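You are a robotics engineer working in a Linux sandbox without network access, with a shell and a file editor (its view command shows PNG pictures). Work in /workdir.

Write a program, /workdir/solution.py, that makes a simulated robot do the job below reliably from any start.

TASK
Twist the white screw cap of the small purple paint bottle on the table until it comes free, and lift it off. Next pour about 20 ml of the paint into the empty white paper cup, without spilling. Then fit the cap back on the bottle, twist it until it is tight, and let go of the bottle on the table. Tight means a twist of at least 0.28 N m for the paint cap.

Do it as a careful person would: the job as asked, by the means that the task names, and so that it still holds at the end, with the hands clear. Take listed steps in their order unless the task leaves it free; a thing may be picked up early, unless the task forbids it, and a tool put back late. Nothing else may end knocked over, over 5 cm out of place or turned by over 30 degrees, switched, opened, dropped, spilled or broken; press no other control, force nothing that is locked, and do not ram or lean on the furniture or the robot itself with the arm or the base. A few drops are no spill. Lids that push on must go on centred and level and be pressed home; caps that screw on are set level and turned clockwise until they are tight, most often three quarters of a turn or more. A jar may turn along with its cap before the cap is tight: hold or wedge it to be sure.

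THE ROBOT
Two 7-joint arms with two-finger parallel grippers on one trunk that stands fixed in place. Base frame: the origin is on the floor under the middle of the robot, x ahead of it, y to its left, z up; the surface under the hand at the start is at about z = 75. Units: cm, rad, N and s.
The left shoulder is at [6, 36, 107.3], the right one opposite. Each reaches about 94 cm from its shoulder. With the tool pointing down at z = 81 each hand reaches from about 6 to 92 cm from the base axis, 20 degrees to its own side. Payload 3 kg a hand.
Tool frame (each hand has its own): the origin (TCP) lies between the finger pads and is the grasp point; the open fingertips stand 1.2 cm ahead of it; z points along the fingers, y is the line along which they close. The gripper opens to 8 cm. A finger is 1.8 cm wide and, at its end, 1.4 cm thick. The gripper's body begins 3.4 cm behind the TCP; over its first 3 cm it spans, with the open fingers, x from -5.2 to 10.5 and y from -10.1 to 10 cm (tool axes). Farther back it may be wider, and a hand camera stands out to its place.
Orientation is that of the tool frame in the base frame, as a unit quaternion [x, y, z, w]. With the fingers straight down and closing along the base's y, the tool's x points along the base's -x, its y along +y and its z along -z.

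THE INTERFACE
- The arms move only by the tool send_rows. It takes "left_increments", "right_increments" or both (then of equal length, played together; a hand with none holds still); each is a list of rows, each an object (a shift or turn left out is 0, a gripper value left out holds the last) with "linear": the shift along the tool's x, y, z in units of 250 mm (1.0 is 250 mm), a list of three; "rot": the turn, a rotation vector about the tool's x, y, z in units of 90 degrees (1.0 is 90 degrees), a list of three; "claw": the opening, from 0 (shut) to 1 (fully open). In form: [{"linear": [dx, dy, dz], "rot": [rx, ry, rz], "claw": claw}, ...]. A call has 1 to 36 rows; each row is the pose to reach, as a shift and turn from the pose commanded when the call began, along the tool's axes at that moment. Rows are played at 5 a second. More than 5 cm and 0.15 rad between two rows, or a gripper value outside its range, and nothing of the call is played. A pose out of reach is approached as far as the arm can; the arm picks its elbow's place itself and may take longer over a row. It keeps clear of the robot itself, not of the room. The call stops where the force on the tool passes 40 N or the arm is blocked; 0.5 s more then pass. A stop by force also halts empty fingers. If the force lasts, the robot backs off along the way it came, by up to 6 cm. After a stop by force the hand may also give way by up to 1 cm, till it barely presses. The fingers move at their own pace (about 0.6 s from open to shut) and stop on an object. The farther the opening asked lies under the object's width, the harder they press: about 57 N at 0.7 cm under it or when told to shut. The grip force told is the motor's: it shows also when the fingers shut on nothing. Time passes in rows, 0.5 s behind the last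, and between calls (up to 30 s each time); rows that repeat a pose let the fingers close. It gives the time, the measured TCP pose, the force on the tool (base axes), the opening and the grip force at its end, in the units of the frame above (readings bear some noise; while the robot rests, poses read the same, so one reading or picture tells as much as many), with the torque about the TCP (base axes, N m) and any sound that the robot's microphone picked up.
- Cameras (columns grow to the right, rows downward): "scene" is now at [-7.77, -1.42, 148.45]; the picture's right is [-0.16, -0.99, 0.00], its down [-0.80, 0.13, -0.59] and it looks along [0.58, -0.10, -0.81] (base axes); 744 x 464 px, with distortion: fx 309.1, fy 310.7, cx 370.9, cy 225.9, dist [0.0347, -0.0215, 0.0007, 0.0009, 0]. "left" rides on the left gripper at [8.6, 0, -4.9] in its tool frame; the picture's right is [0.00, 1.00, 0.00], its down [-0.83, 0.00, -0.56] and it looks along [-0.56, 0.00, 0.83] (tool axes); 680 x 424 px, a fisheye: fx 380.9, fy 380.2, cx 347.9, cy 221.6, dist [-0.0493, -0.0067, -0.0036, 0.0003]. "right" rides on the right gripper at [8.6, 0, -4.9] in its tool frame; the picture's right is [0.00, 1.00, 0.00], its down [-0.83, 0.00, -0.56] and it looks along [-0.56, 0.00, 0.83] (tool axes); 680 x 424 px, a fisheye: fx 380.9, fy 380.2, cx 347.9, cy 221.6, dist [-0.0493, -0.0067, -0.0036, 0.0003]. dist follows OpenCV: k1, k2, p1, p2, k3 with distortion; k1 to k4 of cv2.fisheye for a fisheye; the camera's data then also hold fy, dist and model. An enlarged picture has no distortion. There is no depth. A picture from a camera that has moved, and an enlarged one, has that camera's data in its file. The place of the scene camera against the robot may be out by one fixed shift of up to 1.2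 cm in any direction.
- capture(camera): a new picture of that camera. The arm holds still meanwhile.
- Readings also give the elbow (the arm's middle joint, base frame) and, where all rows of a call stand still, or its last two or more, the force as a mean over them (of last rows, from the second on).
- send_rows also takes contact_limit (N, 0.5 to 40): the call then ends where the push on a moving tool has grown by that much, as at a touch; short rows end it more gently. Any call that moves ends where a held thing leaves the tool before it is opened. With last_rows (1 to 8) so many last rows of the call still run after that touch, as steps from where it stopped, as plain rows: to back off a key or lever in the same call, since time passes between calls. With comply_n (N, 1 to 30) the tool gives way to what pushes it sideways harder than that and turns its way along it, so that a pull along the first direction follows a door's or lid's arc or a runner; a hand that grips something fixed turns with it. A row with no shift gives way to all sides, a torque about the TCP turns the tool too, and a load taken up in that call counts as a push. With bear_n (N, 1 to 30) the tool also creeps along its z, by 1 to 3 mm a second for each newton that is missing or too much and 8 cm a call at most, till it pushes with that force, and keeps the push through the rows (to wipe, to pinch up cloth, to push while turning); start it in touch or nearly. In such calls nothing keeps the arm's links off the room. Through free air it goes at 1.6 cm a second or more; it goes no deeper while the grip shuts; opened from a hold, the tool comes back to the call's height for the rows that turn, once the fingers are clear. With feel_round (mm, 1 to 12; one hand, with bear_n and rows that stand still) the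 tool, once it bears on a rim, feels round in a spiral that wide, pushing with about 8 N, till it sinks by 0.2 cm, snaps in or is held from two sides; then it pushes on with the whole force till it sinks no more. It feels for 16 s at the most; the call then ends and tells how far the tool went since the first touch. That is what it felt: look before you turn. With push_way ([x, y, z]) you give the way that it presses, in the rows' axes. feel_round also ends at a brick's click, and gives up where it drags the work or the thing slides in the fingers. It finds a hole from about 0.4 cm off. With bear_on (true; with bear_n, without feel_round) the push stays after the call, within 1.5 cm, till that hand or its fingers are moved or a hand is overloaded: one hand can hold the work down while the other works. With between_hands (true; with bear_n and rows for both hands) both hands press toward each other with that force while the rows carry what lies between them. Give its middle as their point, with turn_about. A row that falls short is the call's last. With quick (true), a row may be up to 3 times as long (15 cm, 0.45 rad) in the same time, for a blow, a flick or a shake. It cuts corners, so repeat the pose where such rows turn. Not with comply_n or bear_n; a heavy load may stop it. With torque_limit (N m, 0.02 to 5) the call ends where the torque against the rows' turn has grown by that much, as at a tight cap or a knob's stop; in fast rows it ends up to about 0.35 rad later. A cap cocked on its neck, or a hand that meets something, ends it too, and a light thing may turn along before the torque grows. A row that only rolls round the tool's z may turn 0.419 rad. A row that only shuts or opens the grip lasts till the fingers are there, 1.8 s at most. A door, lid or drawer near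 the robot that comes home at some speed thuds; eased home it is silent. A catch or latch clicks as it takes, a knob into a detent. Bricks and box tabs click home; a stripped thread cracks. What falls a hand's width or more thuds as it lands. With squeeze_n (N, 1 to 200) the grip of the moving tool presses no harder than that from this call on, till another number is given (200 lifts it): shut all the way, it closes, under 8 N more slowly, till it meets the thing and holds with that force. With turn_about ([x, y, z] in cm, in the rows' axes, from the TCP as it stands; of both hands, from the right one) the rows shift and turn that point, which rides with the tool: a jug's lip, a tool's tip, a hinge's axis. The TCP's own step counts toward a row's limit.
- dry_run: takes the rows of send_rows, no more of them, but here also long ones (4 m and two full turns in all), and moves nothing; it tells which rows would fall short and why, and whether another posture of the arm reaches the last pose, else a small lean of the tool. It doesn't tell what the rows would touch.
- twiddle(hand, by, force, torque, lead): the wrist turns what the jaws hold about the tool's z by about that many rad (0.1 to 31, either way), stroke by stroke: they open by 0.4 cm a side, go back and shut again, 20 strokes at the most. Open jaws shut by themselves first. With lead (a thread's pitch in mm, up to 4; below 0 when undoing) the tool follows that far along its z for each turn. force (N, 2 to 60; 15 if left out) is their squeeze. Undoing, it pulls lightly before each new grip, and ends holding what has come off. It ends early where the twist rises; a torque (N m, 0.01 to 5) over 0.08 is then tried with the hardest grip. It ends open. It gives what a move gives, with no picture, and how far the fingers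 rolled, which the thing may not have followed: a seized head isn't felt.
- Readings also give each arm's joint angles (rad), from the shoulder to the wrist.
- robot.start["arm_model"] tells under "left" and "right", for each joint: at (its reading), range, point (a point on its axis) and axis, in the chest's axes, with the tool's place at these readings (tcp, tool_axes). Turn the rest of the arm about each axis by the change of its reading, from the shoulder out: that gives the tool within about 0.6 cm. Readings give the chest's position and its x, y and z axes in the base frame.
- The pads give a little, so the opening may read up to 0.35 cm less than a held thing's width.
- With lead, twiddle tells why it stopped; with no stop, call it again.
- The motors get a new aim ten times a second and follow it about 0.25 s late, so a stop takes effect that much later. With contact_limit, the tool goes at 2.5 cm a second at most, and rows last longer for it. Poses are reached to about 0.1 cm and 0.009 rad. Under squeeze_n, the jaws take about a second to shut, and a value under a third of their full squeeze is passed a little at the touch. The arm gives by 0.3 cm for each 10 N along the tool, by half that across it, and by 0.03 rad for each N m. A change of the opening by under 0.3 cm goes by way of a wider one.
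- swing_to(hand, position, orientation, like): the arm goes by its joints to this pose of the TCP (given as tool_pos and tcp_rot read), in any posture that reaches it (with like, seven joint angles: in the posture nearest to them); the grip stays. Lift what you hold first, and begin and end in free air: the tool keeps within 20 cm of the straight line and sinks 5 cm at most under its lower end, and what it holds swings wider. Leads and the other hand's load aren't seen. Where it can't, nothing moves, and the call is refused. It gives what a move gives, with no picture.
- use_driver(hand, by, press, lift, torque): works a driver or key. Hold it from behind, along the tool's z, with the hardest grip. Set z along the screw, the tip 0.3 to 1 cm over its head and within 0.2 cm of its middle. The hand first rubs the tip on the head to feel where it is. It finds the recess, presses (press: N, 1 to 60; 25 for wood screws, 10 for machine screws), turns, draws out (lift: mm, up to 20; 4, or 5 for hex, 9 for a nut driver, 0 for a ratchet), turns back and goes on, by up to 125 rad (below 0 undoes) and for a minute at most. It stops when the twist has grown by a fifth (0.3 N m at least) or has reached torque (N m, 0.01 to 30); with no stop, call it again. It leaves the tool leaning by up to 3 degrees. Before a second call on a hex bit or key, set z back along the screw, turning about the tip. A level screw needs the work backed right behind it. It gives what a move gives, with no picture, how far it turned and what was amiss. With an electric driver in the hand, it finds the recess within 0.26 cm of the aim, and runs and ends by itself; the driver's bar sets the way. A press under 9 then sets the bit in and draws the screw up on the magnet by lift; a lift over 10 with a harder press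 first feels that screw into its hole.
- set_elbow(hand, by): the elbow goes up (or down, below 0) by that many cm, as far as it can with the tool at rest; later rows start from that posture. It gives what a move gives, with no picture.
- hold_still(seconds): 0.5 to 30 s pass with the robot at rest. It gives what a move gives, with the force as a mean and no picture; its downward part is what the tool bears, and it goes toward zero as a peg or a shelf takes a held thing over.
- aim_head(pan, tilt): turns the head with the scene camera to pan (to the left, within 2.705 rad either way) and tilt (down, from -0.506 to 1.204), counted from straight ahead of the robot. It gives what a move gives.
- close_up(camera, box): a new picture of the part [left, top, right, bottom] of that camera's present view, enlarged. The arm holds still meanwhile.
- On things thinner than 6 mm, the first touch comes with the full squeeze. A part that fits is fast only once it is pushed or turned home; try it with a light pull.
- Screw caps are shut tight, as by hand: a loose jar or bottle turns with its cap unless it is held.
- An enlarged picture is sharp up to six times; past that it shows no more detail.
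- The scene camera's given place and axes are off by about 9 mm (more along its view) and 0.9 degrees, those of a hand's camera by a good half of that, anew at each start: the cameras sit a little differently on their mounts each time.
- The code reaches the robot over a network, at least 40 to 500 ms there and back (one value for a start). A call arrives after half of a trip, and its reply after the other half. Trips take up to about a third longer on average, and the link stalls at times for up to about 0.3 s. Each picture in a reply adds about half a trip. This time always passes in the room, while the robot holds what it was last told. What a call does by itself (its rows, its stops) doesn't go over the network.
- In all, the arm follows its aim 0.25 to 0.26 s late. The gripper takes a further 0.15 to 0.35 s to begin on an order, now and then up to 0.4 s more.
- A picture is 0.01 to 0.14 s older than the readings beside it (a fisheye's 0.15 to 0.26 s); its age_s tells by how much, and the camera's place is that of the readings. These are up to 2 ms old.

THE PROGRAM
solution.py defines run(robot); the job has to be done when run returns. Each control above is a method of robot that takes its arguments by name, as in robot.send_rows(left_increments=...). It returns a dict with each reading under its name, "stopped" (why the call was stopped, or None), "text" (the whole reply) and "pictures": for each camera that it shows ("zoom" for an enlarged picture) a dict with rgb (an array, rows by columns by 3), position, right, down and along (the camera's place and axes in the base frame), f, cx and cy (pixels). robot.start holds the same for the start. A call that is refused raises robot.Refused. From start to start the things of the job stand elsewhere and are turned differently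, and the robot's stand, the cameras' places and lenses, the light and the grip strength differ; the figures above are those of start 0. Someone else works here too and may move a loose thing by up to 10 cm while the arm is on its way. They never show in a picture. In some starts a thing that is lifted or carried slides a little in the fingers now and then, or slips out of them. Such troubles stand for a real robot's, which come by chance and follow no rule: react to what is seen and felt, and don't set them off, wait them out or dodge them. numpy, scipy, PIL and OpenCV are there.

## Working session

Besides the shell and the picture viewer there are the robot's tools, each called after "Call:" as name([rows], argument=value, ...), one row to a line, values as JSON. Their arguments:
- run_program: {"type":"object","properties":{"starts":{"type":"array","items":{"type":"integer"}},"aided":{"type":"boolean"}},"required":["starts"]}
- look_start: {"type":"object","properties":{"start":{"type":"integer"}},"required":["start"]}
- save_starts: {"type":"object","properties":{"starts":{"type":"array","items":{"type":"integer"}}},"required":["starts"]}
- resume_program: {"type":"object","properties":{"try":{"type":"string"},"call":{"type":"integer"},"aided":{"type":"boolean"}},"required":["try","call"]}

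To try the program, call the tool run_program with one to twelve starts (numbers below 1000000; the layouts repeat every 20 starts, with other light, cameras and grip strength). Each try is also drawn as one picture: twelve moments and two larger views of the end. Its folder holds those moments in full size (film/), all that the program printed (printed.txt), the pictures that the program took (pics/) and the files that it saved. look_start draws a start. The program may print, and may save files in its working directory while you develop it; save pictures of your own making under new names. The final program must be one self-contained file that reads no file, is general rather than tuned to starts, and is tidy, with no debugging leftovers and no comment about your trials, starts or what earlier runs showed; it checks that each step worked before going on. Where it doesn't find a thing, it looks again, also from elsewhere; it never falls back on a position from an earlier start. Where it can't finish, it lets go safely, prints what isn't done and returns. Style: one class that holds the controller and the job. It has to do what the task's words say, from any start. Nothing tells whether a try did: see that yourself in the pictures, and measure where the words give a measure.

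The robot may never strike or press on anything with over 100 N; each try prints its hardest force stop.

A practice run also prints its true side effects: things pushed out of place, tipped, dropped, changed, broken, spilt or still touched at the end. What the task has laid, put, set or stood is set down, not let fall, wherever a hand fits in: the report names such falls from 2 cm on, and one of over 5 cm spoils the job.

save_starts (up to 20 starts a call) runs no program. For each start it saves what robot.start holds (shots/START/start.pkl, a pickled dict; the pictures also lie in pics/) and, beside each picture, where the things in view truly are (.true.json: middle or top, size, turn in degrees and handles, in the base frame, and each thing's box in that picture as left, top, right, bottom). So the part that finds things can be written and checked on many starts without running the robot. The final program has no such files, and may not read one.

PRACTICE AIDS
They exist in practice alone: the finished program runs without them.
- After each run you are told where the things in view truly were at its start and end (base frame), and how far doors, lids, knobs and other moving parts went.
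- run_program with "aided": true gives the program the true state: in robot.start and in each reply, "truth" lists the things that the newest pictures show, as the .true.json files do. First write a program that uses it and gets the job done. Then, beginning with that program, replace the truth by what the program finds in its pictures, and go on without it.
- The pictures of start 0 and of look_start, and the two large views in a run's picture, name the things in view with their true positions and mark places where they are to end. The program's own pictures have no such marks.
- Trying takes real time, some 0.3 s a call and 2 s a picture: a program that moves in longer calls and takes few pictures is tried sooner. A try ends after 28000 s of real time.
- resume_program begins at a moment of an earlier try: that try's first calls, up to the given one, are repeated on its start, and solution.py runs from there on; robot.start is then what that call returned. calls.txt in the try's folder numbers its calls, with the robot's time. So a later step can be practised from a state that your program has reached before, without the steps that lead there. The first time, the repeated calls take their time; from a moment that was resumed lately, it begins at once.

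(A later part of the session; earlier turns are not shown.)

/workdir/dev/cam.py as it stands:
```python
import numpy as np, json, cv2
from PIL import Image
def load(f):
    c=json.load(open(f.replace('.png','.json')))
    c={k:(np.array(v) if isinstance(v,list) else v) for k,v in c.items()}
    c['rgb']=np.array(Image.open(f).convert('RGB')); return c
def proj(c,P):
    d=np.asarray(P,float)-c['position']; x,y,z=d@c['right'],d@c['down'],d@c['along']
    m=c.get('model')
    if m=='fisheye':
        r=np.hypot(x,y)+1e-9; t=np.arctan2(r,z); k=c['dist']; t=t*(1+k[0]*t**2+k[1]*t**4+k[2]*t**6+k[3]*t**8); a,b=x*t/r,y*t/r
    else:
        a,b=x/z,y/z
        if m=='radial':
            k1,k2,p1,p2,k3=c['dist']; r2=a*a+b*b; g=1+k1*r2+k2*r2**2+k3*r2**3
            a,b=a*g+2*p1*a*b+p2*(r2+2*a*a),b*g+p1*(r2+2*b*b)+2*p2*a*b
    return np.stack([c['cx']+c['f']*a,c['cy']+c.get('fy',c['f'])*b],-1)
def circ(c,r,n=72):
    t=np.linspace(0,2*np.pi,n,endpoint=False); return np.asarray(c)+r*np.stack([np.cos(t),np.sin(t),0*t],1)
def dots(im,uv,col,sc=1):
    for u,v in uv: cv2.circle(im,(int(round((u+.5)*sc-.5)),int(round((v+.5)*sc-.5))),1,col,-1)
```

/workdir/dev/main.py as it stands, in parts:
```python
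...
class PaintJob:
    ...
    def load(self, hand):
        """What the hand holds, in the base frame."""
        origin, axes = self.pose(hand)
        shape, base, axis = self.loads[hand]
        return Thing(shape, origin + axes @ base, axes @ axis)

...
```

```bash
cd /workdir; ls; ls dev; wc dev/main.py dev/wrap.py; sed -n 1,420p dev/main.py
```

```text
dev
pics
runs
shots
solution.py
start0
base.py
c1.py
c2.py
cal.pkl
cam.py
d1.py
data.py
e1.py
e2.py
e3.py
e4.py
e5.py
e6.py
e7.py
e8.py
f1.py
k1.py
k2.py
k3.py
k4.py
k5.py
k6.py
k7.py
kin.py
m0.png
m1.png
m2.png
m3.png
main.py
mont.py
ov.py
slide.py
summ.py
t1.py
t2.py
t3.py
t4.py
t5.py
t6.py
v.png
vis.py
wrap.py
  864  4675 40582 dev/main.py
   34   168  2290 dev/wrap.py
  898  4843 42872 total
"""Open the purple paint bottle, pour about 20 ml into the white cup and screw the cap back on.

The right hand lifts the bottle by its cap and the left hand takes it round the middle, so that the
cap is turned in the air. The right hand lays the cap down and watches the level in the cup while
the left hand pours. Things are found by laying their outlines over the pictures.
Units: cm, N and s; headings, yaws and tilts are in degrees, other angles in rad.
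"""
from collections import namedtuple

import cv2
import numpy as np
from scipy.spatial.transform import Rotation

UP = np.array([0.0, 0.0, 1.0])
TABLE = 75.0
SIDE = {"left": 1, "right": -1}
SHOULDER = {hand: np.array([6.0, 36.0 * side]) for hand, side in SIDE.items()}
DOWNWARD_REACH = 78.0
WORK_CENTRE, WORK_HALF = np.array([64.0, 0.0, TABLE]), (36, 42)

# Heights on the bottle, from its foot.
BODY_GRIP, CAP_SEAT, MOUTH, TOP_GRIP = 4.0, 7.52, 8.73, 9.0
MOUTH_RADIUS = 1.0
THREAD_PITCH = 0.4
LEAST_TURN = 3.8  # a cap that binds sooner than this is cocked
TIGHT_TORQUE, LEAST_TORQUE = 0.43, 0.33
STROKE_YAWS = (-62, 245)  # the right wrist's range over the holder

CUP_HEIGHT, CUP_FLOOR, CUP_RADIUS, CUP_TAPER = 7.1, 0.38, 2.18, 0.121
PAINT_DOME = 0.22  # thick paint is this much deeper than its edge shows
DOSE = 20.0
READY_TILT, FIRST_TILT, MOST_TILT = 60, 78, 110


class Setback(Exception):
    """A step did not work and may be tried again."""


# A body of revolution: its marks, the foot of its axis and the way of its axis.
Thing = namedtuple("Thing", "shape base axis")


# ---------------------------------------------------------------- geometry


def unit(vector):
    return vector / (np.linalg.norm(vector, axis=-1, keepdims=True) + 1e-12)


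def heading(degrees):
    return np.array([np.cos(np.radians(degrees)), np.sin(np.radians(degrees)), 0.0])


def turn(vector):
    return Rotation.from_rotvec(vector).as_matrix()


def frame(z, x):
    """Tool axes with the fingers along z and the camera's side as near to x as can be."""
    x = unit(x - z * (x @ z))
    return np.column_stack([x, np.cross(z, x), z])


def from_above(yaw, axis=UP):
    return frame(-axis, -heading(yaw))


def at_height(point, z):
    return np.array([point[0], point[1], z])


def grid(centre, half, step):
    x, y = np.meshgrid(*(np.arange(-h, h + step / 2, step) for h in np.broadcast_to(half, 2)))
    return centre + np.stack([x, y, np.zeros_like(x)], -1).reshape(-1, 3)


# The left hand holds the bottle from the side, with its camera below, out of the right hand's way.
HOLDING = frame(heading(-90), -UP)
POUR_WAY = heading(-110)
POURING = frame(POUR_WAY, -UP) @ turn([np.radians(-35), 0, 0])
WATCHING = frame(unit(0.84 * heading(35) - UP), -UP) @ turn([0, 0, np.radians(172)])
CAMERA_ON_TOOL = np.array([8.6, 0.0, -4.9])


# ---------------------------------------------------------------- shapes
# A mark is a point of a body: height, radius, angle from the side that faces the camera, slope of
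# the wall, whether it lies on the silhouette, and how much an edge, purple or grey counts there.


def ring(height, radius, first=0, last=180, edge=1.0, purple=0.0, grey=0.0):
    angles = np.radians(np.arange(first + 7.5, last, 15))
    return [(height, radius, side * a, 0, 0, edge, purple, grey) for a in angles for side in (-1, 1)]


def tint(height, radius, first=0, last=180, **colour):
    return ring(height, radius, first, last, edge=0, **colour)


def flank(low, low_radius, high, high_radius, count):
    slope = (high_radius - low_radius) / (high - low)
    heights = low + (np.arange(count) + 0.5) * (high - low) / count
    return [(h, low_radius + slope * (h - low), side, slope, 1, 1, 0, 0) for h in heights for side in (-1, 1)]


BODY_MARKS = (
    flank(0.1, 1.7, 6.4, 1.7, 14)
    + flank(6.5, 1.68, 7.0, 1.53, 2)
    + [mark for height in (0.1, 0.6, 1.97, 3.18, 5.77) for mark in ring(height, 1.69, 0, 75)]
    + [mark for band in ((2.6, 1.7), (6.3, 1.7), (7.0, 1.5)) for mark in tint(*band, 0, 60, purple=1)]
    + [mark for label in (1.3, 4.5) for mark in tint(label, 1.7, 0, 60, purple=-1)]
    + tint(6.4, 2.3, 75, 105, purple=-2)
)
CAP_TOP = CAP_SEAT + 1.46
CAP_MARKS = flank(CAP_SEAT, 1.35, CAP_TOP, 1.35, 5) + ring(CAP_SEAT, 1.33, 0, 75) + ring(CAP_TOP, 1.33)
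SHUT_BOTTLE = np.array(BODY_MARKS + CAP_MARKS + tint(CAP_TOP, 0.7, purple=-0.5))
OPEN_BOTTLE = np.array(BODY_MARKS + flank(8.0, 0.98, 8.6, 0.98, 3) + ring(MOUTH, 0.96))
# The loose cap keeps the bottle's heights, so its base is where the bottle's foot would be.
CAP = np.array(CAP_MARKS + tint(CAP_TOP, 0.8, grey=0.7) + tint(CAP_SEAT + 0.7, 2.4, grey=-0.3))
CAP_ON_TABLE = TABLE - CAP_SEAT - 0.1
CUP = np.array(flank(0, CUP_RADIUS, 6.5, 3.0, 14) + ring(0, 2.22, 0, 75) + ring(6.93, 3.1, edge=2))
CUP_LINING = np.array([m for h in (3.5, 4.5, 5.5, 6.3) for m in tint(h, CUP_RADIUS + CUP_TAPER * h, 105)])


# ---------------------------------------------------------------- pictures


def camera_axes(picture):
    return np.column_stack([picture[key] for key in ("right", "down", "along")])


def remount(picture, mount):
    """The picture with its camera shifted and turned, in its own axes, by the six numbers of mount."""
    axes = camera_axes(picture)
    right, down, along = (axes @ turn(mount[3:])).T
    return dict(picture, position=picture["position"] + axes @ mount[:3], right=right, down=down, along=along)


def to_pixels(picture, points):
    """Pixels of points given in the camera's axes."""
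    x, y, z = np.moveaxis(points, -1, 0)
    radius = np.hypot(x, y) + 1e-9
    if picture.get("model") == "fisheye":
        spread, terms = np.arctan2(radius, z), picture["dist"]
    else:
        spread, terms = np.minimum(radius / np.maximum(z, 1e-3), 1.8), picture.get("dist", ())[:2]
    scale = spread * np.polyval([*terms[::-1], 1], spread**2) / radius
    fx, fy = picture["f"], picture.get("fy", picture["f"])
    return np.stack([picture["cx"] + fx * x * scale, picture["cy"] + fy * y * scale], -1)


def project(picture, points):
    return to_pixels(picture, (points - picture["position"]) @ camera_axes(picture))


def sample(image, pixels):
    return cv2.remap(image, pixels.astype(np.float32), None, cv2.INTER_LINEAR)


def blur(image, pixels):
    return cv2.GaussianBlur(image, (0, 0), pixels)


def log_colours(picture):
    return np.log(blur(np.float32(picture["rgb"]), 1) + 6)


def cues(picture):
    """For each pixel: the doubled direction of an edge (two numbers), how purple and how grey it is."""
    colours = log_colours(picture)
    red, green, blue = np.moveaxis(colours, -1, 0)
    dy, dx = np.gradient(np.dstack([colours.mean(2), red - blue, red + blue - 2 * green]), axis=(0, 1))
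    xx, yy, xy = (dx * dx).sum(2), (dy * dy).sum(2), (dx * dy).sum(2)
    strength = xx + yy + 0.02**2
    purple = np.clip((np.minimum(blue - green, 2 * (red - green)) - 0.1) / 0.2, 0, 1)
    grey = np.clip(1 - np.ptp(colours, axis=2), 0, 1)
    return np.dstack([(yy - xx) / strength, -2 * xy / strength, purple, grey])


def trace(picture, things, mounts=None):
    """Pixels of a shape's marks, and the ways of its outline there, for many poses at once."""
    axes = camera_axes(picture)
    base = np.atleast_2d(things.base - picture["position"]) @ axes
    axis = np.broadcast_to(things.axis, base.shape) @ axes
    if mounts is not None:
        base = base - mounts[:, :3]
        base, axis = base - np.cross(mounts[:, 3:], base), axis - np.cross(mounts[:, 3:], axis)
    above = -(base * axis).sum(1, keepdims=True)
    front = -base - above * axis
    away = np.linalg.norm(front, axis=1, keepdims=True) + 1e-9
    local = np.stack([front / away, np.cross(axis, front / away), axis], 1)
    height, radius, angle, slope, on_flank = things.shape.T[:5]
    grazing = np.arccos(np.clip((radius + slope * (above - height)) / away, -1, 1))
    angle = np.where(on_flank, angle * grazing, angle)
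    cos, sin, one = np.cos(angle), np.sin(angle), np.ones_like(angle)
    points = base[:, None] + np.dstack([radius * cos, radius * sin, height * one]) @ local
    along = np.where(on_flank[:, None], np.dstack([slope * cos, slope * sin, one]), np.dstack([-sin, cos, 0 * one]))
    pixels = to_pixels(picture, points)
    return pixels, unit(to_pixels(picture, points + 0.02 * along @ local) - pixels)


def agreement(picture, cue, things, mounts=None):
    """How well each pose of a shape matches the picture: 0 for chance, 1 for a perfect match."""
    pixels, way = trace(picture, things, mounts)
    seen = sample(cue, pixels)
    u, v = way[..., 0], way[..., 1]
    edge = seen[..., 0] * (u * u - v * v) + seen[..., 1] * 2 * u * v
    weights = things.shape.T[5:]
    return (edge @ weights[0] + seen[..., 2] @ weights[1] + seen[..., 3] @ weights[2]) / weights.clip(0).sum()


def search(picture, things, step):
    """Agreement of each of very many poses on the table, which lie step apart."""
    pixels_per_cm = picture["f"] / (picture["position"][2] - TABLE)
    cue = blur(cues(picture), max(0.8, 0.3 * step * pixels_per_cm))
    axes = np.broadcast_to(things.axis, things.base.shape)
    pixels = project(picture, things.base + axes * things.shape[:, 0].mean())
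    in_view = np.flatnonzero(((pixels > 0) & (pixels < cue.shape[1::-1])).all(1))
    scores = np.zeros(len(axes))
    for first in range(0, len(in_view), 1500):
        part = in_view[first : first + 1500]
        scores[part] = agreement(picture, cue, Thing(things.shape, things.base[part], axes[part]))
    return scores


def refine(pictures, thing, shift, lean=(0, 0, 0), mount=(0,) * 6, axes=np.eye(3)):
    """Fit a thing's pose, and perhaps the camera's mount, to pictures by the cross-entropy method.

    shift and lean (along and about axes) and mount tell how far each may well be off.
    Returns the thing, its agreement with the worst picture and the mount's correction.
    """
    spread = np.r_[shift, lean, mount]
    scales = np.diag(spread)[spread > 0]
    middle = thing.shape[:, 0].mean()

    def posed(trials):
        change = trials @ scales
        axis = unit(thing.axis + np.cross(change[:, 3:6] @ axes.T, thing.axis))
        base = thing.base + change[:, :3] @ axes.T + middle * (thing.axis - axis)
        return Thing(thing.shape, base, axis), change[:, 6:]

    rng, size = np.random.default_rng(0), len(scales)
    views = [(picture, cues(picture)) for picture in pictures]
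    mean, covariance = np.zeros(size), np.eye(size)
    for pixels in np.geomspace(6, 1, 6 + 2 * size):
        trials = rng.multivariate_normal(mean, covariance, 50 * size)
        scores = np.array([agreement(picture, blur(cue, pixels), *posed(trials)) for picture, cue in views])
        order = np.argsort(0.002 * (trials**2).sum(1) - scores.mean(0))
        best = trials[order[: len(order) // 8]] - mean
        mean, covariance = mean + best.mean(0), 0.25 * covariance + 0.75 * best.T @ best / len(best)
    fitted, mounts = posed(mean[None])
    return Thing(thing.shape, fitted.base[0], fitted.axis[0]), scores[:, order[0]].min(), mounts[0]


def best_pose(picture, things, step, least):
    scores = search(picture, things, step)
    best = scores.argmax()
    if scores[best] < least:
        return None
    return Thing(things.shape, things.base[best], np.broadcast_to(things.axis, things.base.shape)[best])


def find_bottle(picture, shape, centre=WORK_CENTRE, half=WORK_HALF):
    """The bottle, standing or lying on the table, or None."""
    feet = grid(at_height(centre, TABLE), half, 0.5)
    shoulders = feet + 1.7 * UP
    purple = blur(cues(picture)[..., 2], 2)
    on_purple = sample(purple, project(picture, shoulders)[None])[0] > 0.5
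    ways = np.array([heading(degrees) for degrees in range(0, 360, 8)])
    lying = (shoulders[on_purple, None] - 6.6 * ways).reshape(-1, 3)
    axes = np.vstack([np.tile(UP, (len(feet), 1)), np.tile(ways, (on_purple.sum(), 1))])
    return best_pose(picture, Thing(shape, np.vstack([feet, lying]), axes), 0.5, 0.35)


def find_cap(picture, centre=WORK_CENTRE, half=WORK_HALF):
    return best_pose(picture, Thing(CAP, grid(at_height(centre, CAP_ON_TABLE), half, 0.3), UP), 0.3, 0.48)


def find_cup(picture, centre=WORK_CENTRE, half=WORK_HALF):
    """Of the things shaped like a paper cup, the white one, or None."""
    places = grid(at_height(centre, TABLE + 0.25), half, 0.5)
    scores = search(picture, Thing(CUP, places, UP), 0.5)
    colours = log_colours(picture)
    pale = colours[(np.ptp(colours, axis=2) < 0.35) & (colours.mean(2) > np.median(colours.mean(2)))]
    cast = np.median(pale[:, 0] - pale[:, 1]) if len(pale) else 0.0
    found, least = None, 0.5
    while scores.max() > 0.28:
        place = places[scores.argmax()]
        scores[np.linalg.norm(places - place, axis=1) < 4] = 0
        cup, match, _ = refine([picture], Thing(CUP, place, UP), (0.3, 0.3, 0.05))
        lining = np.median(sample(colours, trace(picture, cup._replace(shape=CUP_LINING))[0])[0], axis=0)
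        brightness = np.exp(lining.mean() - np.percentile(colours.mean(2), 90))
        match -= 4 * max(0, abs(lining[0] - lining[1] - cast) - 0.04) + max(0, 0.6 - brightness, brightness - 1)
        if match > least:
            found, least = cup, match
    return found


def cup_wall(picture, cup):
    """Heights up the cup's far wall, and the log colours at them along a fan of lines."""
    heights = np.arange(-0.4, 4, 0.02)
    far = cup.base - picture["position"]
    ways = np.array([heading(np.degrees(np.arctan2(far[1], far[0])) + side) for side in range(-40, 41, 5)])
    points = cup.base + ways[:, None] * (CUP_RADIUS + CUP_TAPER * heights)[:, None] + np.outer(heights, UP)
    return heights, sample(log_colours(picture), project(picture, points))


def floor_height(picture, cup):
    """Where the empty cup's bright floor meets its wall."""
    heights, colours = cup_wall(picture, cup)
    light = np.median(colours.mean(2), axis=0)
    drop = (light[:-6] - light[6:]) * np.exp(-(((heights[3:-3] - CUP_FLOOR) / 0.45) ** 2))
    return heights[3 + drop.argmax()] if drop.max() > 0.03 else CUP_FLOOR


def paint_volume(picture, cup, floor):
    """Millilitres in the cup, from where the purple ends on its wall."""
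    heights, colours = cup_wall(picture, cup)
    purple = colours @ np.array([1, -2, 1])
    drop = purple[:, :-10] - purple[:, 10:]
    painted = purple[:, :25].mean(1) - np.median(purple[:, -50:]) > 0.25
    if painted.mean() < 0.5:
        return 0.0
    edge = np.median(heights[5 + drop[painted].argmax(1)])
    return np.pi * (CUP_RADIUS + CUP_TAPER * edge / 2) ** 2 * max(0, edge - floor + PAINT_DOME)


class PaintJob:
    """The robot's controller and the steps of the job."""

    def __init__(self, robot):
        self.robot = robot
        self.readings = dict(robot.start)
        self.mounts = {camera: np.zeros(6) for camera in ("left", "right", "scene")}
        self.loads = {}  # hand -> the thing that it holds, in its tool frame
        self.load_widths = {}
        self.bottle_shape = SHUT_BOTTLE
        self.station = np.array([47.0, 0.0, TABLE + 9.5])  # the bottle's foot while both hands work on it
        self.cup = None
        self.cup_floor = None
        self.undone = []

    # ------------------------------------------------------------ controller

    def call(self, control, **arguments):
        """Use a control, keep its readings and notice a thing that has left the fingers."""
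        try:
            reply = getattr(self.robot, control)(**arguments)
        except self.robot.Refused as refusal:
            raise Setback(f"{control} was refused ({refusal})") from refusal
        self.readings.update(reply)
        for hand in list(self.loads):
            if self.readings[f"{hand}_width"] < self.load_widths[hand] - 0.6:
                del self.loads[hand]
                raise Setback(f"the {hand} hand lost what it held")
        return reply

    def pose(self, hand):
        return np.array(self.readings[f"{hand}_tool_pos"]), Rotation.from_quat(self.readings[f"{hand}_tcp_rot"]).as_matrix()

    def play(self, hand, poses, **limits):
        """Go through poses of the base frame. Returns why the robot stopped early, or None."""
        for first in range(0, len(poses), 36):
            origin, axes = self.pose(hand)
            rows = [
                {
                    "linear": ((position - origin) @ axes / 25).tolist(),
                    "rot": (Rotation.from_matrix(axes.T @ rotation).as_rotvec() / (np.pi / 2)).tolist(),
                }
                for position, rotation in poses[first : first + 36]
            ]
            stopped = self.call("send_rows", **{f"{hand}_increments": rows}, **limits)["stopped"]
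            if stopped:
                return stopped
        return None

    def line(self, hand, position, rotation, step, twist=0.13):
        """Poses along a straight line, turning the way that the wrist has room for."""
        origin, axes = self.pose(hand)
        change = Rotation.from_matrix(axes.T @ rotation).as_rotvec()
        wrist = self.readings[f"{hand}_joint angles"][6] - SIDE[hand] * change[2]
        wrist_middle = np.mean(self.robot.start["arm_model"][hand]["range"][6])
        if abs(change[2]) > 0.7 and abs(wrist - wrist_middle) > np.pi:
            change *= 1 - 2 * np.pi / np.linalg.norm(change)
        count = 1 + int(max(np.linalg.norm(position - origin) / step, np.linalg.norm(change) / twist))
        return [(origin + (position - origin) * k / count, axes @ turn(change * k / count)) for k in range(1, count + 1)]

    def follow(self, hand, poses, slack=1.5):
        """Go through poses in free air and check that the last one was reached."""
        stopped = self.play(hand, poses)
        if stopped or np.linalg.norm(self.pose(hand)[0] - poses[-1][0]) > slack:
            raise Setback(f"the {hand} hand did not get where it was sent ({stopped or 'out of reach'})")

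    def move(self, hand, position, rotation=None, exact=False, slack=1.5):
        """Move in a straight line and come to rest; more gently with the bottle in the holder."""
        rotation = self.pose(hand)[1] if rotation is None else rotation
        step = 2.0 if hand in self.loads else 3.5
        twist = 0.07 if hand == "left" and hand in self.loads else 0.13
        rest = [(position, rotation)] * 3
        self.follow(hand, self.line(hand, position, rotation, step, twist) + rest, slack)
        if exact and np.linalg.norm(self.pose(hand)[0] - position) > 0.08:
            self.follow(hand, rest)

    def shift(self, hand, by):
        self.move(hand, self.pose(hand)[0] + by)

    def rise(self, hand, height):
        """Go straight up until the tool is at least this high over the table."""
        missing = TABLE + height - self.pose(hand)[0][2]
        if missing > 0.5:
            self.shift(hand, missing * UP)

    def touch(self, hand, position, force, step=0.15):
        """Creep towards a position. Returns whether something resisted with that force on the way."""
        rotation = self.pose(hand)[1]
        poses = self.line(hand, position, rotation, step) + [(position, rotation)] * 2
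        return self.play(hand, poses, contact_limit=force) is not None

    def roll(self, angle, **limits):
        """Turn the right hand along the thread. Returns how far it turned and whether it was stopped."""
        origin, axes = self.pose("right")
```

```bash
cd /workdir; sed -n 421,1000p dev/main.py
```

```text
        angles = np.linspace(0, angle, 2 + int(abs(angle) / 0.1))[1:]
        poses = [(origin + axes[:, 2] * THREAD_PITCH * a / (2 * np.pi), axes @ turn([0, 0, a])) for a in angles]
        stopped = self.play("right", poses, **limits)
        rest = (axes @ turn([0, 0, angle / 2])).T @ self.pose("right")[1]
        return angle / 2 + Rotation.from_matrix(rest).as_rotvec()[2], stopped is not None

    def swing(self, hand, position, rotation, like):
        orientation = Rotation.from_matrix(rotation).as_quat().tolist()
        self.call("swing_to", hand=hand, position=list(map(float, position)), orientation=orientation, like=like)

    def grip(self, hand, thing, least_width):
        self.call("send_rows", **{f"{hand}_increments": [{"claw": 0}]}, squeeze_n=200)
        self.load_widths[hand] = self.readings[f"{hand}_width"]
        if not least_width < self.load_widths[hand] < least_width + 1.2:
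            self.release(hand)
            raise Setback(f"the {hand} hand missed its grip")
        self.note_load(hand, thing)

    def release(self, hand, opening=1.0):
        self.loads.pop(hand, None)
        if abs(self.readings[f"{hand}_width"] - 8 * opening) > 0.3:
            self.call("send_rows", **{f"{hand}_increments": [{"claw": opening}]})

    def note_load(self, hand, thing):
        origin, axes = self.pose(hand)
        self.loads[hand] = Thing(thing.shape, (thing.base - origin) @ axes, thing.axis @ axes)

    def load(self, hand):
        """What the hand holds, in the base frame."""
        origin, axes = self.pose(hand)
        shape, base, axis = self.loads[hand]
        return Thing(shape, origin + axes @ base, axes @ axis)

    def holds_loose_cap(self):
        return "right" in self.loads and self.loads["right"].shape is CAP

    def points_down(self, hand):
        return self.pose(hand)[1][2, 2] < -0.9

    def look(self, camera):
        return remount(self.call("capture", camera=camera)["pictures"][camera], self.mounts[camera])

    def look_closer(self, camera, box):
        return remount(self.call("close_up", camera=camera, box=box)["pictures"]["zoom"], self.mounts[camera])

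    # ------------------------------------------------------------ getting about

    def park(self, hand):
        """Take a hand up and out to its own side, out of the head camera's view."""
        self.rise(hand, 20)
        sideways = hand == "left" and not self.points_down(hand)
        self.move(hand, np.array([45, 42 * SIDE[hand], TABLE + 31]), HOLDING if sideways else from_above(0))

    def turn_holder(self, sideways):
        """Swing the left arm between its posture for holding the bottle and that for reaching down."""
        if sideways == self.points_down("left"):
            self.park("left")
            if sideways:
                self.swing("left", self.pose("left")[0], HOLDING, [-0.2, 0.2, -0.45, 2.3, 1.05, 2.0, -2.65])
            else:
                self.swing("left", self.pose("left")[0], from_above(0), [0, -0.45, -0.1, 2.5, 0, 1.1, -0.15])

    def draw_holder_back(self):
        self.move("left", self.station + (0, 28, 15), HOLDING)

    def sightings(self, find):
        """Whatever find sees in one view after another: from the head, then from the right hand."""
        self.park("right")
        self.park("left")
        for pan, tilt in ((0, 0.8), (0.4, 0.8), (-0.4, 0.8), (0, 1.05)):
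            self.call("aim_head", pan=pan, tilt=tilt)
            self.call("hold_still", seconds=0.5)
            if thing := find(self.look_closer("scene", [242, 140, 502, 302])):
                yield thing
        for y, yaw in ((-22, 0), (-22, 120), (8, 120), (8, 0)):
            self.rise("right", 20)
            self.move("right", np.array([54, y, TABLE + 28]), from_above(yaw))
            if thing := find(self.look("right")):
                yield thing

    def look_for(self, find, name):
        for thing in self.sightings(find):
            return thing
        raise Setback(f"the {name} was not found")

    # ------------------------------------------------------------ taking and setting down

    def pick_up(self, hand, thing, rotation):
        """Come down over a standing bottle or the cap, look once more, grip it by the top and lift it."""
        self.move(hand, thing.base + (TOP_GRIP + 3) * UP, rotation)
        blocked = self.touch(hand, thing.base + (TOP_GRIP + 0.3) * UP, 8, step=0.5)
        seen, match, _ = refine([self.look(hand)], thing, (0.2, 0.2, 0))
        if blocked or match < 0.45 or np.linalg.norm(seen.base - thing.base) > 0.4:
            self.shift(hand, 5 * UP)
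            raise Setback("the thing to be picked up is no longer between the fingers")
        self.move(hand, thing.base + TOP_GRIP * UP, rotation, exact=True)
        self.grip(hand, thing, 1.7)
        self.shift(hand, 2 * UP)

    def check_top_grip(self, hand):
        """See how far what hangs in the fingers has slid down."""
        thing, match, _ = refine([self.look(hand)], self.load(hand), (0.03, 0.03, 0.4), axes=self.pose(hand)[1])
        if match > 0.35:
            self.note_load(hand, thing)

    def set_down(self, hand, place):
        """Stand what hangs in the fingers on the table, by touch, and let go of it."""
        shape, base, _ = self.loads[hand]
        place = at_height(place, CAP_ON_TABLE if shape is CAP else TABLE)
        rotation = frame(-UP, self.pose(hand)[1][:, 0])
        target = place - rotation @ base
        self.move(hand, at_height(target, self.pose(hand)[0][2]), rotation)
        self.move(hand, target + 1.6 * UP, rotation)
        if not self.touch(hand, target - 0.8 * UP, 3, step=0.2):
            raise Setback("the table was not felt")
        self.release(hand)
        self.rise(hand, 22)

    def survey_bottle(self, hand, bottle):
        """Circle over the standing bottle, to find both its place and how the hand's camera is mounted."""
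        pictures = []
        for height, yaw in ((25, 30), (13, 70), (13, -14), (13, -98)):
            x, y = bottle.base[:2] - SHOULDER[hand]
            rotation = from_above(np.degrees(np.arctan2(y, x)) - SIDE[hand] * yaw)
            self.move(hand, bottle.base + height * UP, rotation)
            pictures.append(self.look(hand))
            bottle = find_bottle(pictures[-1], bottle.shape, bottle.base, 14)
            if bottle is None or bottle.axis[2] < 0.5:
                raise Setback("the bottle no longer stands where it was seen")
        bottle, match, mount = refine(pictures, bottle, (0.6, 0.6, 0), mount=(0.4, 0.4, 0.8, 0.008, 0.008, 0.008))
        if match < 0.6:
            raise Setback("the views of the bottle disagree")
        self.mounts[hand] += mount
        return bottle

    def raise_fallen_bottle(self, bottle):
        """Take the lying bottle with the left hand, in the grip that it has for holding it upright."""
        self.turn_holder(sideways=False)
        self.release("left")
        pictures = []
        for height in (18, 6):
            self.move("left", bottle.base + BODY_GRIP * bottle.axis + height * UP, frame(-UP, -bottle.axis))
            pictures.append(self.look("left"))
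            bottle = find_bottle(pictures[-1], bottle.shape, bottle.base, 16)
            if bottle is None or bottle.axis[2] > 0.5:
                raise Setback("the bottle no longer lies where it was seen")
        bottle, _, _ = refine(pictures[-1:], bottle, (0.4, 0.4, 0.3), (0, 0, 0.08))
        self.move("left", at_height(bottle.base + BODY_GRIP * bottle.axis, TABLE + 6), frame(-UP, -bottle.axis))
        if self.touch("left", at_height(self.pose("left")[0], TABLE + 1.7), 8, step=0.5):
            raise Setback("the fingers met something beside the lying bottle")
        self.grip("left", bottle, 2.7)
        self.turn_holder(sideways=True)

    def fetch_bottle(self):
        """Get the bottle from the table into a hand."""
        bottle = self.look_for(lambda picture: find_bottle(picture, self.bottle_shape), "bottle")
        if bottle.axis[2] < 0.5:
            self.raise_fallen_bottle(bottle)
            return
        if np.linalg.norm(bottle.base[:2] - SHOULDER["right"]) > DOWNWARD_REACH:
            self.turn_holder(sideways=False)
            self.release("left")
            bottle = self.survey_bottle("left", bottle)
            self.pick_up("left", bottle, self.pose("left")[1])
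            self.set_down("left", self.station)
            self.park("left")
            bottle = bottle._replace(base=at_height(self.station, TABLE))
        self.turn_holder(sideways=True)
        self.release("right")
        bottle = self.survey_bottle("right", bottle)
        self.pick_up("right", bottle, self.pose("right")[1])

    def lay_cap_down(self):
        if self.holds_loose_cap():
            place = self.station + (0, -16, 0)
            self.move("right", at_height(place, self.pose("right")[0][2]), from_above(90))
            self.set_down("right", place)

    def fetch_cap(self):
        self.release("right")
        self.rise("right", 22)
        self.draw_holder_back()
        self.move("right", self.station + (0, -14, 14), from_above(90))
        cap = find_cap(self.look("right")) or self.look_for(find_cap, "cap")
        for height in (15, 7):
            self.move("right", at_height(cap.base, TABLE + height), from_above(90))
            picture = self.look("right")
            cap = find_cap(picture, cap.base, 12)
            if cap is None:
                raise Setback("the cap no longer lies where it was seen")
        cap, match, _ = refine([picture], cap, (0.2, 0.2, 0))
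        if match < 0.55:
            raise Setback("the cap does not lie flat on the table")
        self.pick_up("right", cap, from_above(90))

    # ------------------------------------------------------------ work with both hands

    def hold_bottle(self):
        """See to it that the left hand has the bottle round its middle."""
        if "left" not in self.loads:
            self.lay_cap_down()
        if not self.loads:
            self.fetch_bottle()
        if "left" in self.loads:
            return
        self.release("left")
        self.move("right", self.station + TOP_GRIP * UP, from_above(STROKE_YAWS[0]))
        self.draw_holder_back()
        self.move("left", self.station + (0, 8, BODY_GRIP), HOLDING)
        self.check_top_grip("right")
        bottle = self.load("right")
        self.move("left", bottle.base + BODY_GRIP * bottle.axis, HOLDING, exact=True)
        self.grip("left", bottle, 2.7)

    def over_bottle(self, height, yaw, exact=False):
        """Put the right hand on the held bottle's axis, this far above its grip on the shut cap."""
        bottle = self.load("left")
        rotation = from_above(yaw, bottle.axis)
        offset = self.loads["right"].base if "right" in self.loads else (0, 0, TOP_GRIP)
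        self.move("right", bottle.base + height * bottle.axis - rotation @ offset, rotation, exact)

    def check_holder(self, pictures, least):
        """See how the bottle sits in the left hand. Returns whether the pictures show it well enough."""
        bottle, match, _ = refine(pictures, self.load("left"), (0.6, 0.1, 0.4), (0, 0.05, 0.02), axes=self.pose("left")[1])
        if match > least:
            self.note_load("left", bottle)
        return match > least

    def meet_at_station(self):
        """Bring the bottle to the station and the right hand over it, and see how both loads sit."""
        if np.linalg.norm(self.load("left").base - self.station) > 2:
            self.move("right", at_height(self.station + (0, -16, 0), self.pose("right")[0][2]), from_above(90))
            self.move("left", self.station - HOLDING @ self.loads["left"].base, HOLDING)
        self.rise("right", self.station[2] - TABLE + TOP_GRIP + 4)
        pictures = []
        for yaw in (90, 180):
            self.over_bottle(4, yaw)
            pictures.append(self.look("right"))
        if not self.check_holder(pictures, 0.4):
            raise Setback("the bottle was not seen in the left hand")

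    def grip_top(self, yaw):
        """Have the right hand hold the top of the held bottle squarely, at this yaw."""
        bottle = self.load("left")
        position, rotation = self.pose("right")
        off_centre = np.linalg.norm(bottle.base + TOP_GRIP * bottle.axis - position)
        if "right" in self.loads and off_centre < 0.55 and np.allclose(rotation, from_above(yaw), atol=0.15):
            return
        if off_centre > 2.5:
            self.meet_at_station()
            self.release("right", 0.5)
            self.over_bottle(2.5, yaw)
        self.release("right", 0.5)
        self.over_bottle(0.1, yaw, exact=True)
        self.grip("right", self.load("left"), 1.7)

    def unscrew(self):
        """Turn the cap until a light pull lifts it off."""
        for _ in range(3):
            self.grip_top(STROKE_YAWS[0])
            self.roll(-np.radians(np.ptp(STROKE_YAWS)))
            if not self.touch("right", self.pose("right")[0] + 1.5 * self.load("left").axis, 4, step=0.25):
                self.name_bottle(OPEN_BOTTLE)
                self.loads["right"] = self.loads["right"]._replace(shape=CAP)
                return
        raise Setback("the cap does not come free")

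    def name_bottle(self, shape):
        self.bottle_shape = shape
        self.loads = {hand: thing._replace(shape=shape) for hand, thing in self.loads.items()}

    def cap_gap(self):
        """How far the held cap is above where it sits when it is shut."""
        bottle = self.load("left")
        return (self.load("right").base - bottle.base) @ bottle.axis

    def seat_cap(self):
        """Set the cap level on the neck; if it lands on the lip, feel for the way down."""
        self.meet_at_station()
        self.over_bottle(3, STROKE_YAWS[1])
        self.check_top_grip("right")
        self.over_bottle(1.8, STROKE_YAWS[1], exact=True)
        touched = self.touch("right", self.pose("right")[0] - 2.3 * self.load("left").axis, 4, step=0.12)
        if touched and self.cap_gap() > 0.6:
            self.call("send_rows", right_increments=[{}] * 3, bear_n=5, feel_round=4)
        if not touched or self.cap_gap() > 0.7:
            self.shift("right", 3 * UP)
            raise Setback("the cap did not go over the neck")

    def screw_on(self):
        """Turn the seated cap until it binds, then in small steps until the twist shows that it is tight."""
        turned, binds = 0.0, False
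        while not binds and turned < 4 * np.pi:
            self.grip_top(STROKE_YAWS[1])
            angle, binds = self.roll(np.radians(np.ptp(STROKE_YAWS)), torque_limit=0.2)
            turned += angle
        twists = [0.0]
        while binds and turned > LEAST_TURN and max(twists) < TIGHT_TORQUE and len(twists) < 16:
            self.roll(0.04)
            twists.append((self.readings["right_ft_torque"][2] - self.readings["left_ft_torque"][2]) / 2)
        if max(twists) < LEAST_TORQUE:
            self.unscrew()
            raise Setback(f"the cap did not run true on its thread ({np.degrees(turned):.0f} degrees turned)")
        self.name_bottle(SHUT_BOTTLE)
        print(f"The cap is tight: {max(twists):.2f} N m after {np.degrees(turned):.0f} degrees.")

    # ------------------------------------------------------------ pouring

    def watch_cup(self, cup):
        """Put the right hand's camera where it sees into the cup. Returns the cup as seen from there, or None."""
        for height in (24, 18, 18):
            eye = cup.base + (0, -11.5, CUP_HEIGHT + height)
            self.move("right", eye - WATCHING @ CAMERA_ON_TOOL, WATCHING, slack=5)
            expected, cup = cup, find_cup(self.look("right"), cup.base, 16)
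            if cup is None or (height == 18 and np.linalg.norm(cup.base - expected.base) < 1):
                return cup
        return None

    def pouring_pose(self, tilt):
        """The left hand's pose with the bottle's lip over the cup and its foot clear of the rim."""
        cos, sin = heading(tilt)[:2]
        rotation = turn(np.cross(UP, POUR_WAY) * np.radians(tilt)) @ POURING
        lip = self.cup.base + 0.6 * POUR_WAY + (CUP_HEIGHT + max(2.4, 1.3 + MOUTH * cos)) * UP
        _, base, axis = self.loads["left"]
        return lip - MOUTH_RADIUS * (cos * POUR_WAY - sin * UP) - rotation @ (base + MOUTH * axis), rotation

    def tip(self, start, end):
        tilts = np.linspace(start, end, 2 + int(abs(end - start) / 7))[1:]
        self.follow("left", [self.pouring_pose(tilt) for tilt in tilts])

    def measure_paint(self, box):
        picture = self.look_closer("right", box)
        if agreement(picture, blur(cues(picture), 3), self.cup)[0] < 0.2:
            raise Setback("the cup is no longer under the bottle")
        if self.cup_floor is None:
            self.cup_floor = floor_height(picture, self.cup)
        return paint_volume(picture, self.cup, self.cup_floor)

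    def dose(self, box, volume):
        """Tip the bottle further while the paint runs too slowly, and right it just before the dose is in."""
        tilt, goal, flow, clock = READY_TILT, FIRST_TILT, 0.0, self.readings["clock"]
        try:
            while volume + 0.9 * flow < DOSE - 0.5 and tilt < MOST_TILT:
                self.tip(tilt, goal)
                tilt, earlier, volume = goal, volume, self.measure_paint(box)
                flow = (flow + max(0, volume - earlier) / (self.readings["clock"] - clock)) / 2
                clock = self.readings["clock"]
                goal = tilt + np.clip(0.2 * (DOSE - volume - 3 * flow), 0.6, 4)
        finally:
            if "left" in self.loads:
                self.tip(goal, READY_TILT)
        self.call("hold_still", seconds=2)  # the last drops fall into the cup
        return self.measure_paint(box)

    # ------------------------------------------------------------ the steps of the job

    def open_bottle(self):
        if self.cup is None:
            self.cup = self.look_for(find_cup, "white cup")
            self.station[0] = np.clip(self.cup.base[0] - 19, 39, self.station[0])
        self.hold_bottle()
        self.unscrew()

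    def pour(self):
        self.hold_bottle()
        if not self.holds_loose_cap():
            self.release("right", 0.5)
        self.rise("right", 22)
        self.lay_cap_down()
        self.release("right")
        self.rise("left", 18)
        self.draw_holder_back()
        cup = self.watch_cup(self.cup) or next(filter(None, map(self.watch_cup, self.sightings(find_cup))), None)
        if cup is None:
            raise Setback("the white cup was not found")
        self.cup = cup
        position, rotation = self.pouring_pose(READY_TILT)
        self.move("left", position + 5 * UP - 3 * POUR_WAY, rotation)
        self.move("left", position, rotation)
        picture = self.look("right")
        self.check_holder([picture], 0.45)
        u, v = np.clip(project(picture, cup.base + 6 * UP), 75, np.array(picture["rgb"].shape[1::-1]) - 75)
        box = [int(u) - 75, int(v) - 75, int(u) + 75, int(v) + 75]
        volume = self.measure_paint(box)
        for _ in range(2):
            if volume < DOSE - 2:
                volume = self.dose(box, volume)
        if volume < DOSE - 2:
            raise Setback(f"only {volume:.0f} ml came out")
        print(f"Poured {volume:.1f} ml.")

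    def close_bottle(self):
        self.hold_bottle()
        if not self.holds_loose_cap():
            self.fetch_cap()
        self.seat_cap()
        self.screw_on()

    def stand_bottle(self):
        self.lay_cap_down()
        if not self.loads:
            self.fetch_bottle()
        if "right" not in self.loads:
            self.grip_top(90)
        if "left" in self.loads:
            self.note_load("right", self.load("left"))
            self.release("left")
            self.shift("left", (0, 14, 0))
            self.draw_holder_back()
        self.set_down("right", self.station)
        bottle = find_bottle(self.look("right"), self.bottle_shape, self.station, 16)
        if bottle is None or bottle.axis[2] < 0.5:
            raise Setback("the bottle is not seen standing")

    def withdraw(self):
        for hand in ("right", "left"):
            if hand not in self.loads:
                self.release(hand)
                self.park(hand)

    def attempt(self, step, failure):
        """Do a step, starting it anew after each setback. Returns whether it was done."""
        for _ in range(5):
            try:
                step()
                return True
            except Setback as setback:
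                print(f"Setback: {setback}.")
        self.undone.append(failure)
        return False

    def run(self):
        opened = self.attempt(self.open_bottle, "the bottle was not opened and no paint was poured")
        if opened:
            self.attempt(self.pour, "the 20 ml were not poured")
            self.attempt(self.close_bottle, "the cap is not screwed on tight")
        if opened or self.loads:
            self.attempt(self.stand_bottle, "the bottle does not stand on the table")
        self.attempt(self.withdraw, "the hands are not clear")
        print(f"Not done: {'; '.join(self.undone)}." if self.undone else "The job is done.")


def run(robot):
    PaintJob(robot).run()
```

```bash
cd /workdir; cat dev/wrap.py; cat dev/data.py; cat dev/mont.py
```

```text
import json, time, sys, pickle
np.set_printoptions(precision=2, suppress=True, linewidth=170)
_refine, _Job, LOG, META, TRUTH = refine, PaintJob, [], [], {}
def log(*a): LOG.append(' '.join(str(x) for x in a))
def stack():
    f=sys._getframe(2); n=[]
    while f and f.f_code.co_name not in('attempt','run'): n.append(f.f_code.co_name); f=f.f_back
    return [x for x in n[::-1] if x not in('call','play','follow','look','look_closer')]
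def refine(pictures, thing, *a, **k):
    t,m,mo=_refine(pictures,thing,*a,**k); o=''
    name,h=('paint cap',8.4) if thing.shape is CAP else ('paper cup',3.55) if thing.shape is CUP else ('paint bottle',4.4)
    if name in TRUTH: o=f'ERR {t.base+h*t.axis-TRUTH[name]}'
    log('   FIT',stack()[-1],name,t.base,t.axis,'d',t.base-thing.base,round(m,2),mo if mo.any() else '',o); return t,m,mo
class PaintJob(_Job):
    n=0
    def call(s,control,**kw):
        s.n+=1
        try: return _Job.call(s,control,**kw)
        finally:
            r=s.readings; tr=[t for t in r.get('truth',[]) if t['name'] in('paint bottle','paint cap') or t['name']=='paper cup' and t['yaw']!=-90]
            TRUTH.clear(); TRUTH.update({t['name']:np.array(t['centre']) for t in tr})
            h='left' if 'left_increments' in kw or kw.get('hand')=='left' else 'right'
            if control in('capture','close_up'):
                META.append(dict(label=stack()[-1],n=s.n,mount=s.mounts[kw['camera']].tolist(),**{k:r[k] for k in r if k.endswith(('tool_pos','tcp_rot','width','clock'))},truth=tr))
                log(s.n,r['clock'],'PIC',stack()[-1],[(t['name'][6:],t['centre'],t['tilt']) for t in tr])
            else: log(s.n,r['clock'],'/'.join(stack()[-3:]),h[0],r[h+'_tool_pos'],'q',np.round(r[h+'_joint angles'],1),'w',r['right_width'],r['left_width'],'F',r[h+'_contact_force'],'T',r['right_ft_torque'][2],(r.get('stopped') or '')[:80])
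    def measure_paint(s,box):
        v=_Job.measure_paint(s,box); log('   VOL',round(v,1),'floor',round(s.cup_floor,2),'tilt',round(np.degrees(np.arccos(s.load('left').axis[2])),1)); return v
    def cap_gap(s):
        g=_Job.cap_gap(s); log('   GAP',round(g,2)); return g
def run(robot):
    try: PaintJob(robot).run()
    finally: open('log.txt','w').write('\n'.join(LOG)+'\n'); json.dump(META,open('meta.json','w'))
import json,glob,numpy as np
from cam import load
from PIL import Image
def run(d):
    d=d if '/' in d else '/workdir/runs/'+d
    meta=json.load(open(d+'/meta.json')); fs=[f for f in sorted(glob.glob(d+'/pics/*.png')) if '/000_' not in f]
    out={}
    for m,f in zip(meta,fs):
        c=load(f); c['meta']=m; c['file']=f; out.setdefault(m['label'],[]).append(c)
    return out
def tr(c,name):
    t=[t for t in c['meta']['truth'] if t['name']==name and (name!='paper cup' or t['yaw']!=-90)]
    return np.array(t[0]['centre']) if t else None
def sheet(ims,cols,w,out='/workdir/dev/v.png'):
    ims=[Image.fromarray(i) for i in ims]; ims=[i.resize((w,int(i.height*w/i.width)),Image.LANCZOS) for i in ims]; h=max(i.height for i in ims)
    M=Image.new('RGB',(w*cols,h*((len(ims)+cols-1)//cols)))
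    for k,i in enumerate(ims): M.paste(i,(w*(k%cols),h*(k//cols)))
    M.save(out)
S8=['008_start%d'%s for s in (2,5,6,7,9,10,13,17)]
import sys
from PIL import Image
out=sys.argv[1]; cols=int(sys.argv[2]); sc=float(sys.argv[3]); fs=sys.argv[4:]
ims=[Image.open(f).convert('RGB') for f in fs]
ims=[i.resize((int(i.width*sc),int(i.height*sc)),Image.LANCZOS) for i in ims]
w=max(i.width for i in ims); h=max(i.height for i in ims)
M=Image.new('RGB',(w*cols,h*((len(ims)+cols-1)//cols)))
for k,i in enumerate(ims): M.paste(i,(w*(k%cols),h*(k//cols)))
M.save(out)
```

```bash
cd /workdir; cat dev/main.py dev/wrap.py > solution.py; python -c "import solution"; python - <<'E'
import pickle
s=pickle.load(open('/workdir/shots/0/start.pkl','rb'))
print(s.keys()); print(s['arm_model']['left'].keys()); print(s['arm_model']['left'])
E
grep -n "Refused" dev/*.py | head
```

```text
dict_keys(['stopped', 'text', 'clock', 'left_tool_pos', 'left_tcp_rot', 'left_contact_force', 'left_ft_torque', 'left_width', 'left_grip_force', 'left_joint angles', 'left_elbow', 'right_tool_pos', 'right_tcp_rot', 'right_contact_force', 'right_ft_torque', 'right_width', 'right_grip_force', 'right_joint angles', 'right_elbow', 'chest position', 'chest axes', 'head pan, tilt', 'pictures', 'arm_model'])
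dict_keys(['at', 'range', 'point', 'axis', 'slides', 'tcp', 'tool_axes'])
{'at': [0.07941, -0.52587, 0.08151, 2.56982, 0.04608, 1.09676, 0.12881], 'range': [[-2.86234, 2.86234], [-1.72788, 1.72788], [-2.86234, 2.86234], [0.10472, 3.03687], [-2.86234, 2.86234], [-0.57596, 3.12414], [-3.64774, 2.07694]], 'point': [[6.0, 36.0, 0.0], [6.0, 36.0, 0.0], [-9.81, 37.26, 27.33], [-2.78, 36.02, 31.46], [34.79, 30.77, 21.26], [34.79, 30.77, 21.26], [43.51, 29.64, 10.56]], 'axis': [[0.0, 0.0, -1.0], [0.0793, 0.9969, 0.0], [0.5004, -0.0398, -0.8649], [0.1493, 0.9879, 0.0409], [-0.8823, 0.1144, 0.4566], [0.1286, 0.9917, 0.0], [0.0001, 0.0, 1.0]], 'slides': [False, False, False, False, False, False, False], 'tcp': [43.51, 29.64, 0.56], 'tool_axes': [[-1.0, 0.0002, 0.0001], [0.0002, 1.0, 0.0], [-0.0001, 0.0, -1.0]]}
dev/main.py:348:        except self.robot.Refused as refusal:
```

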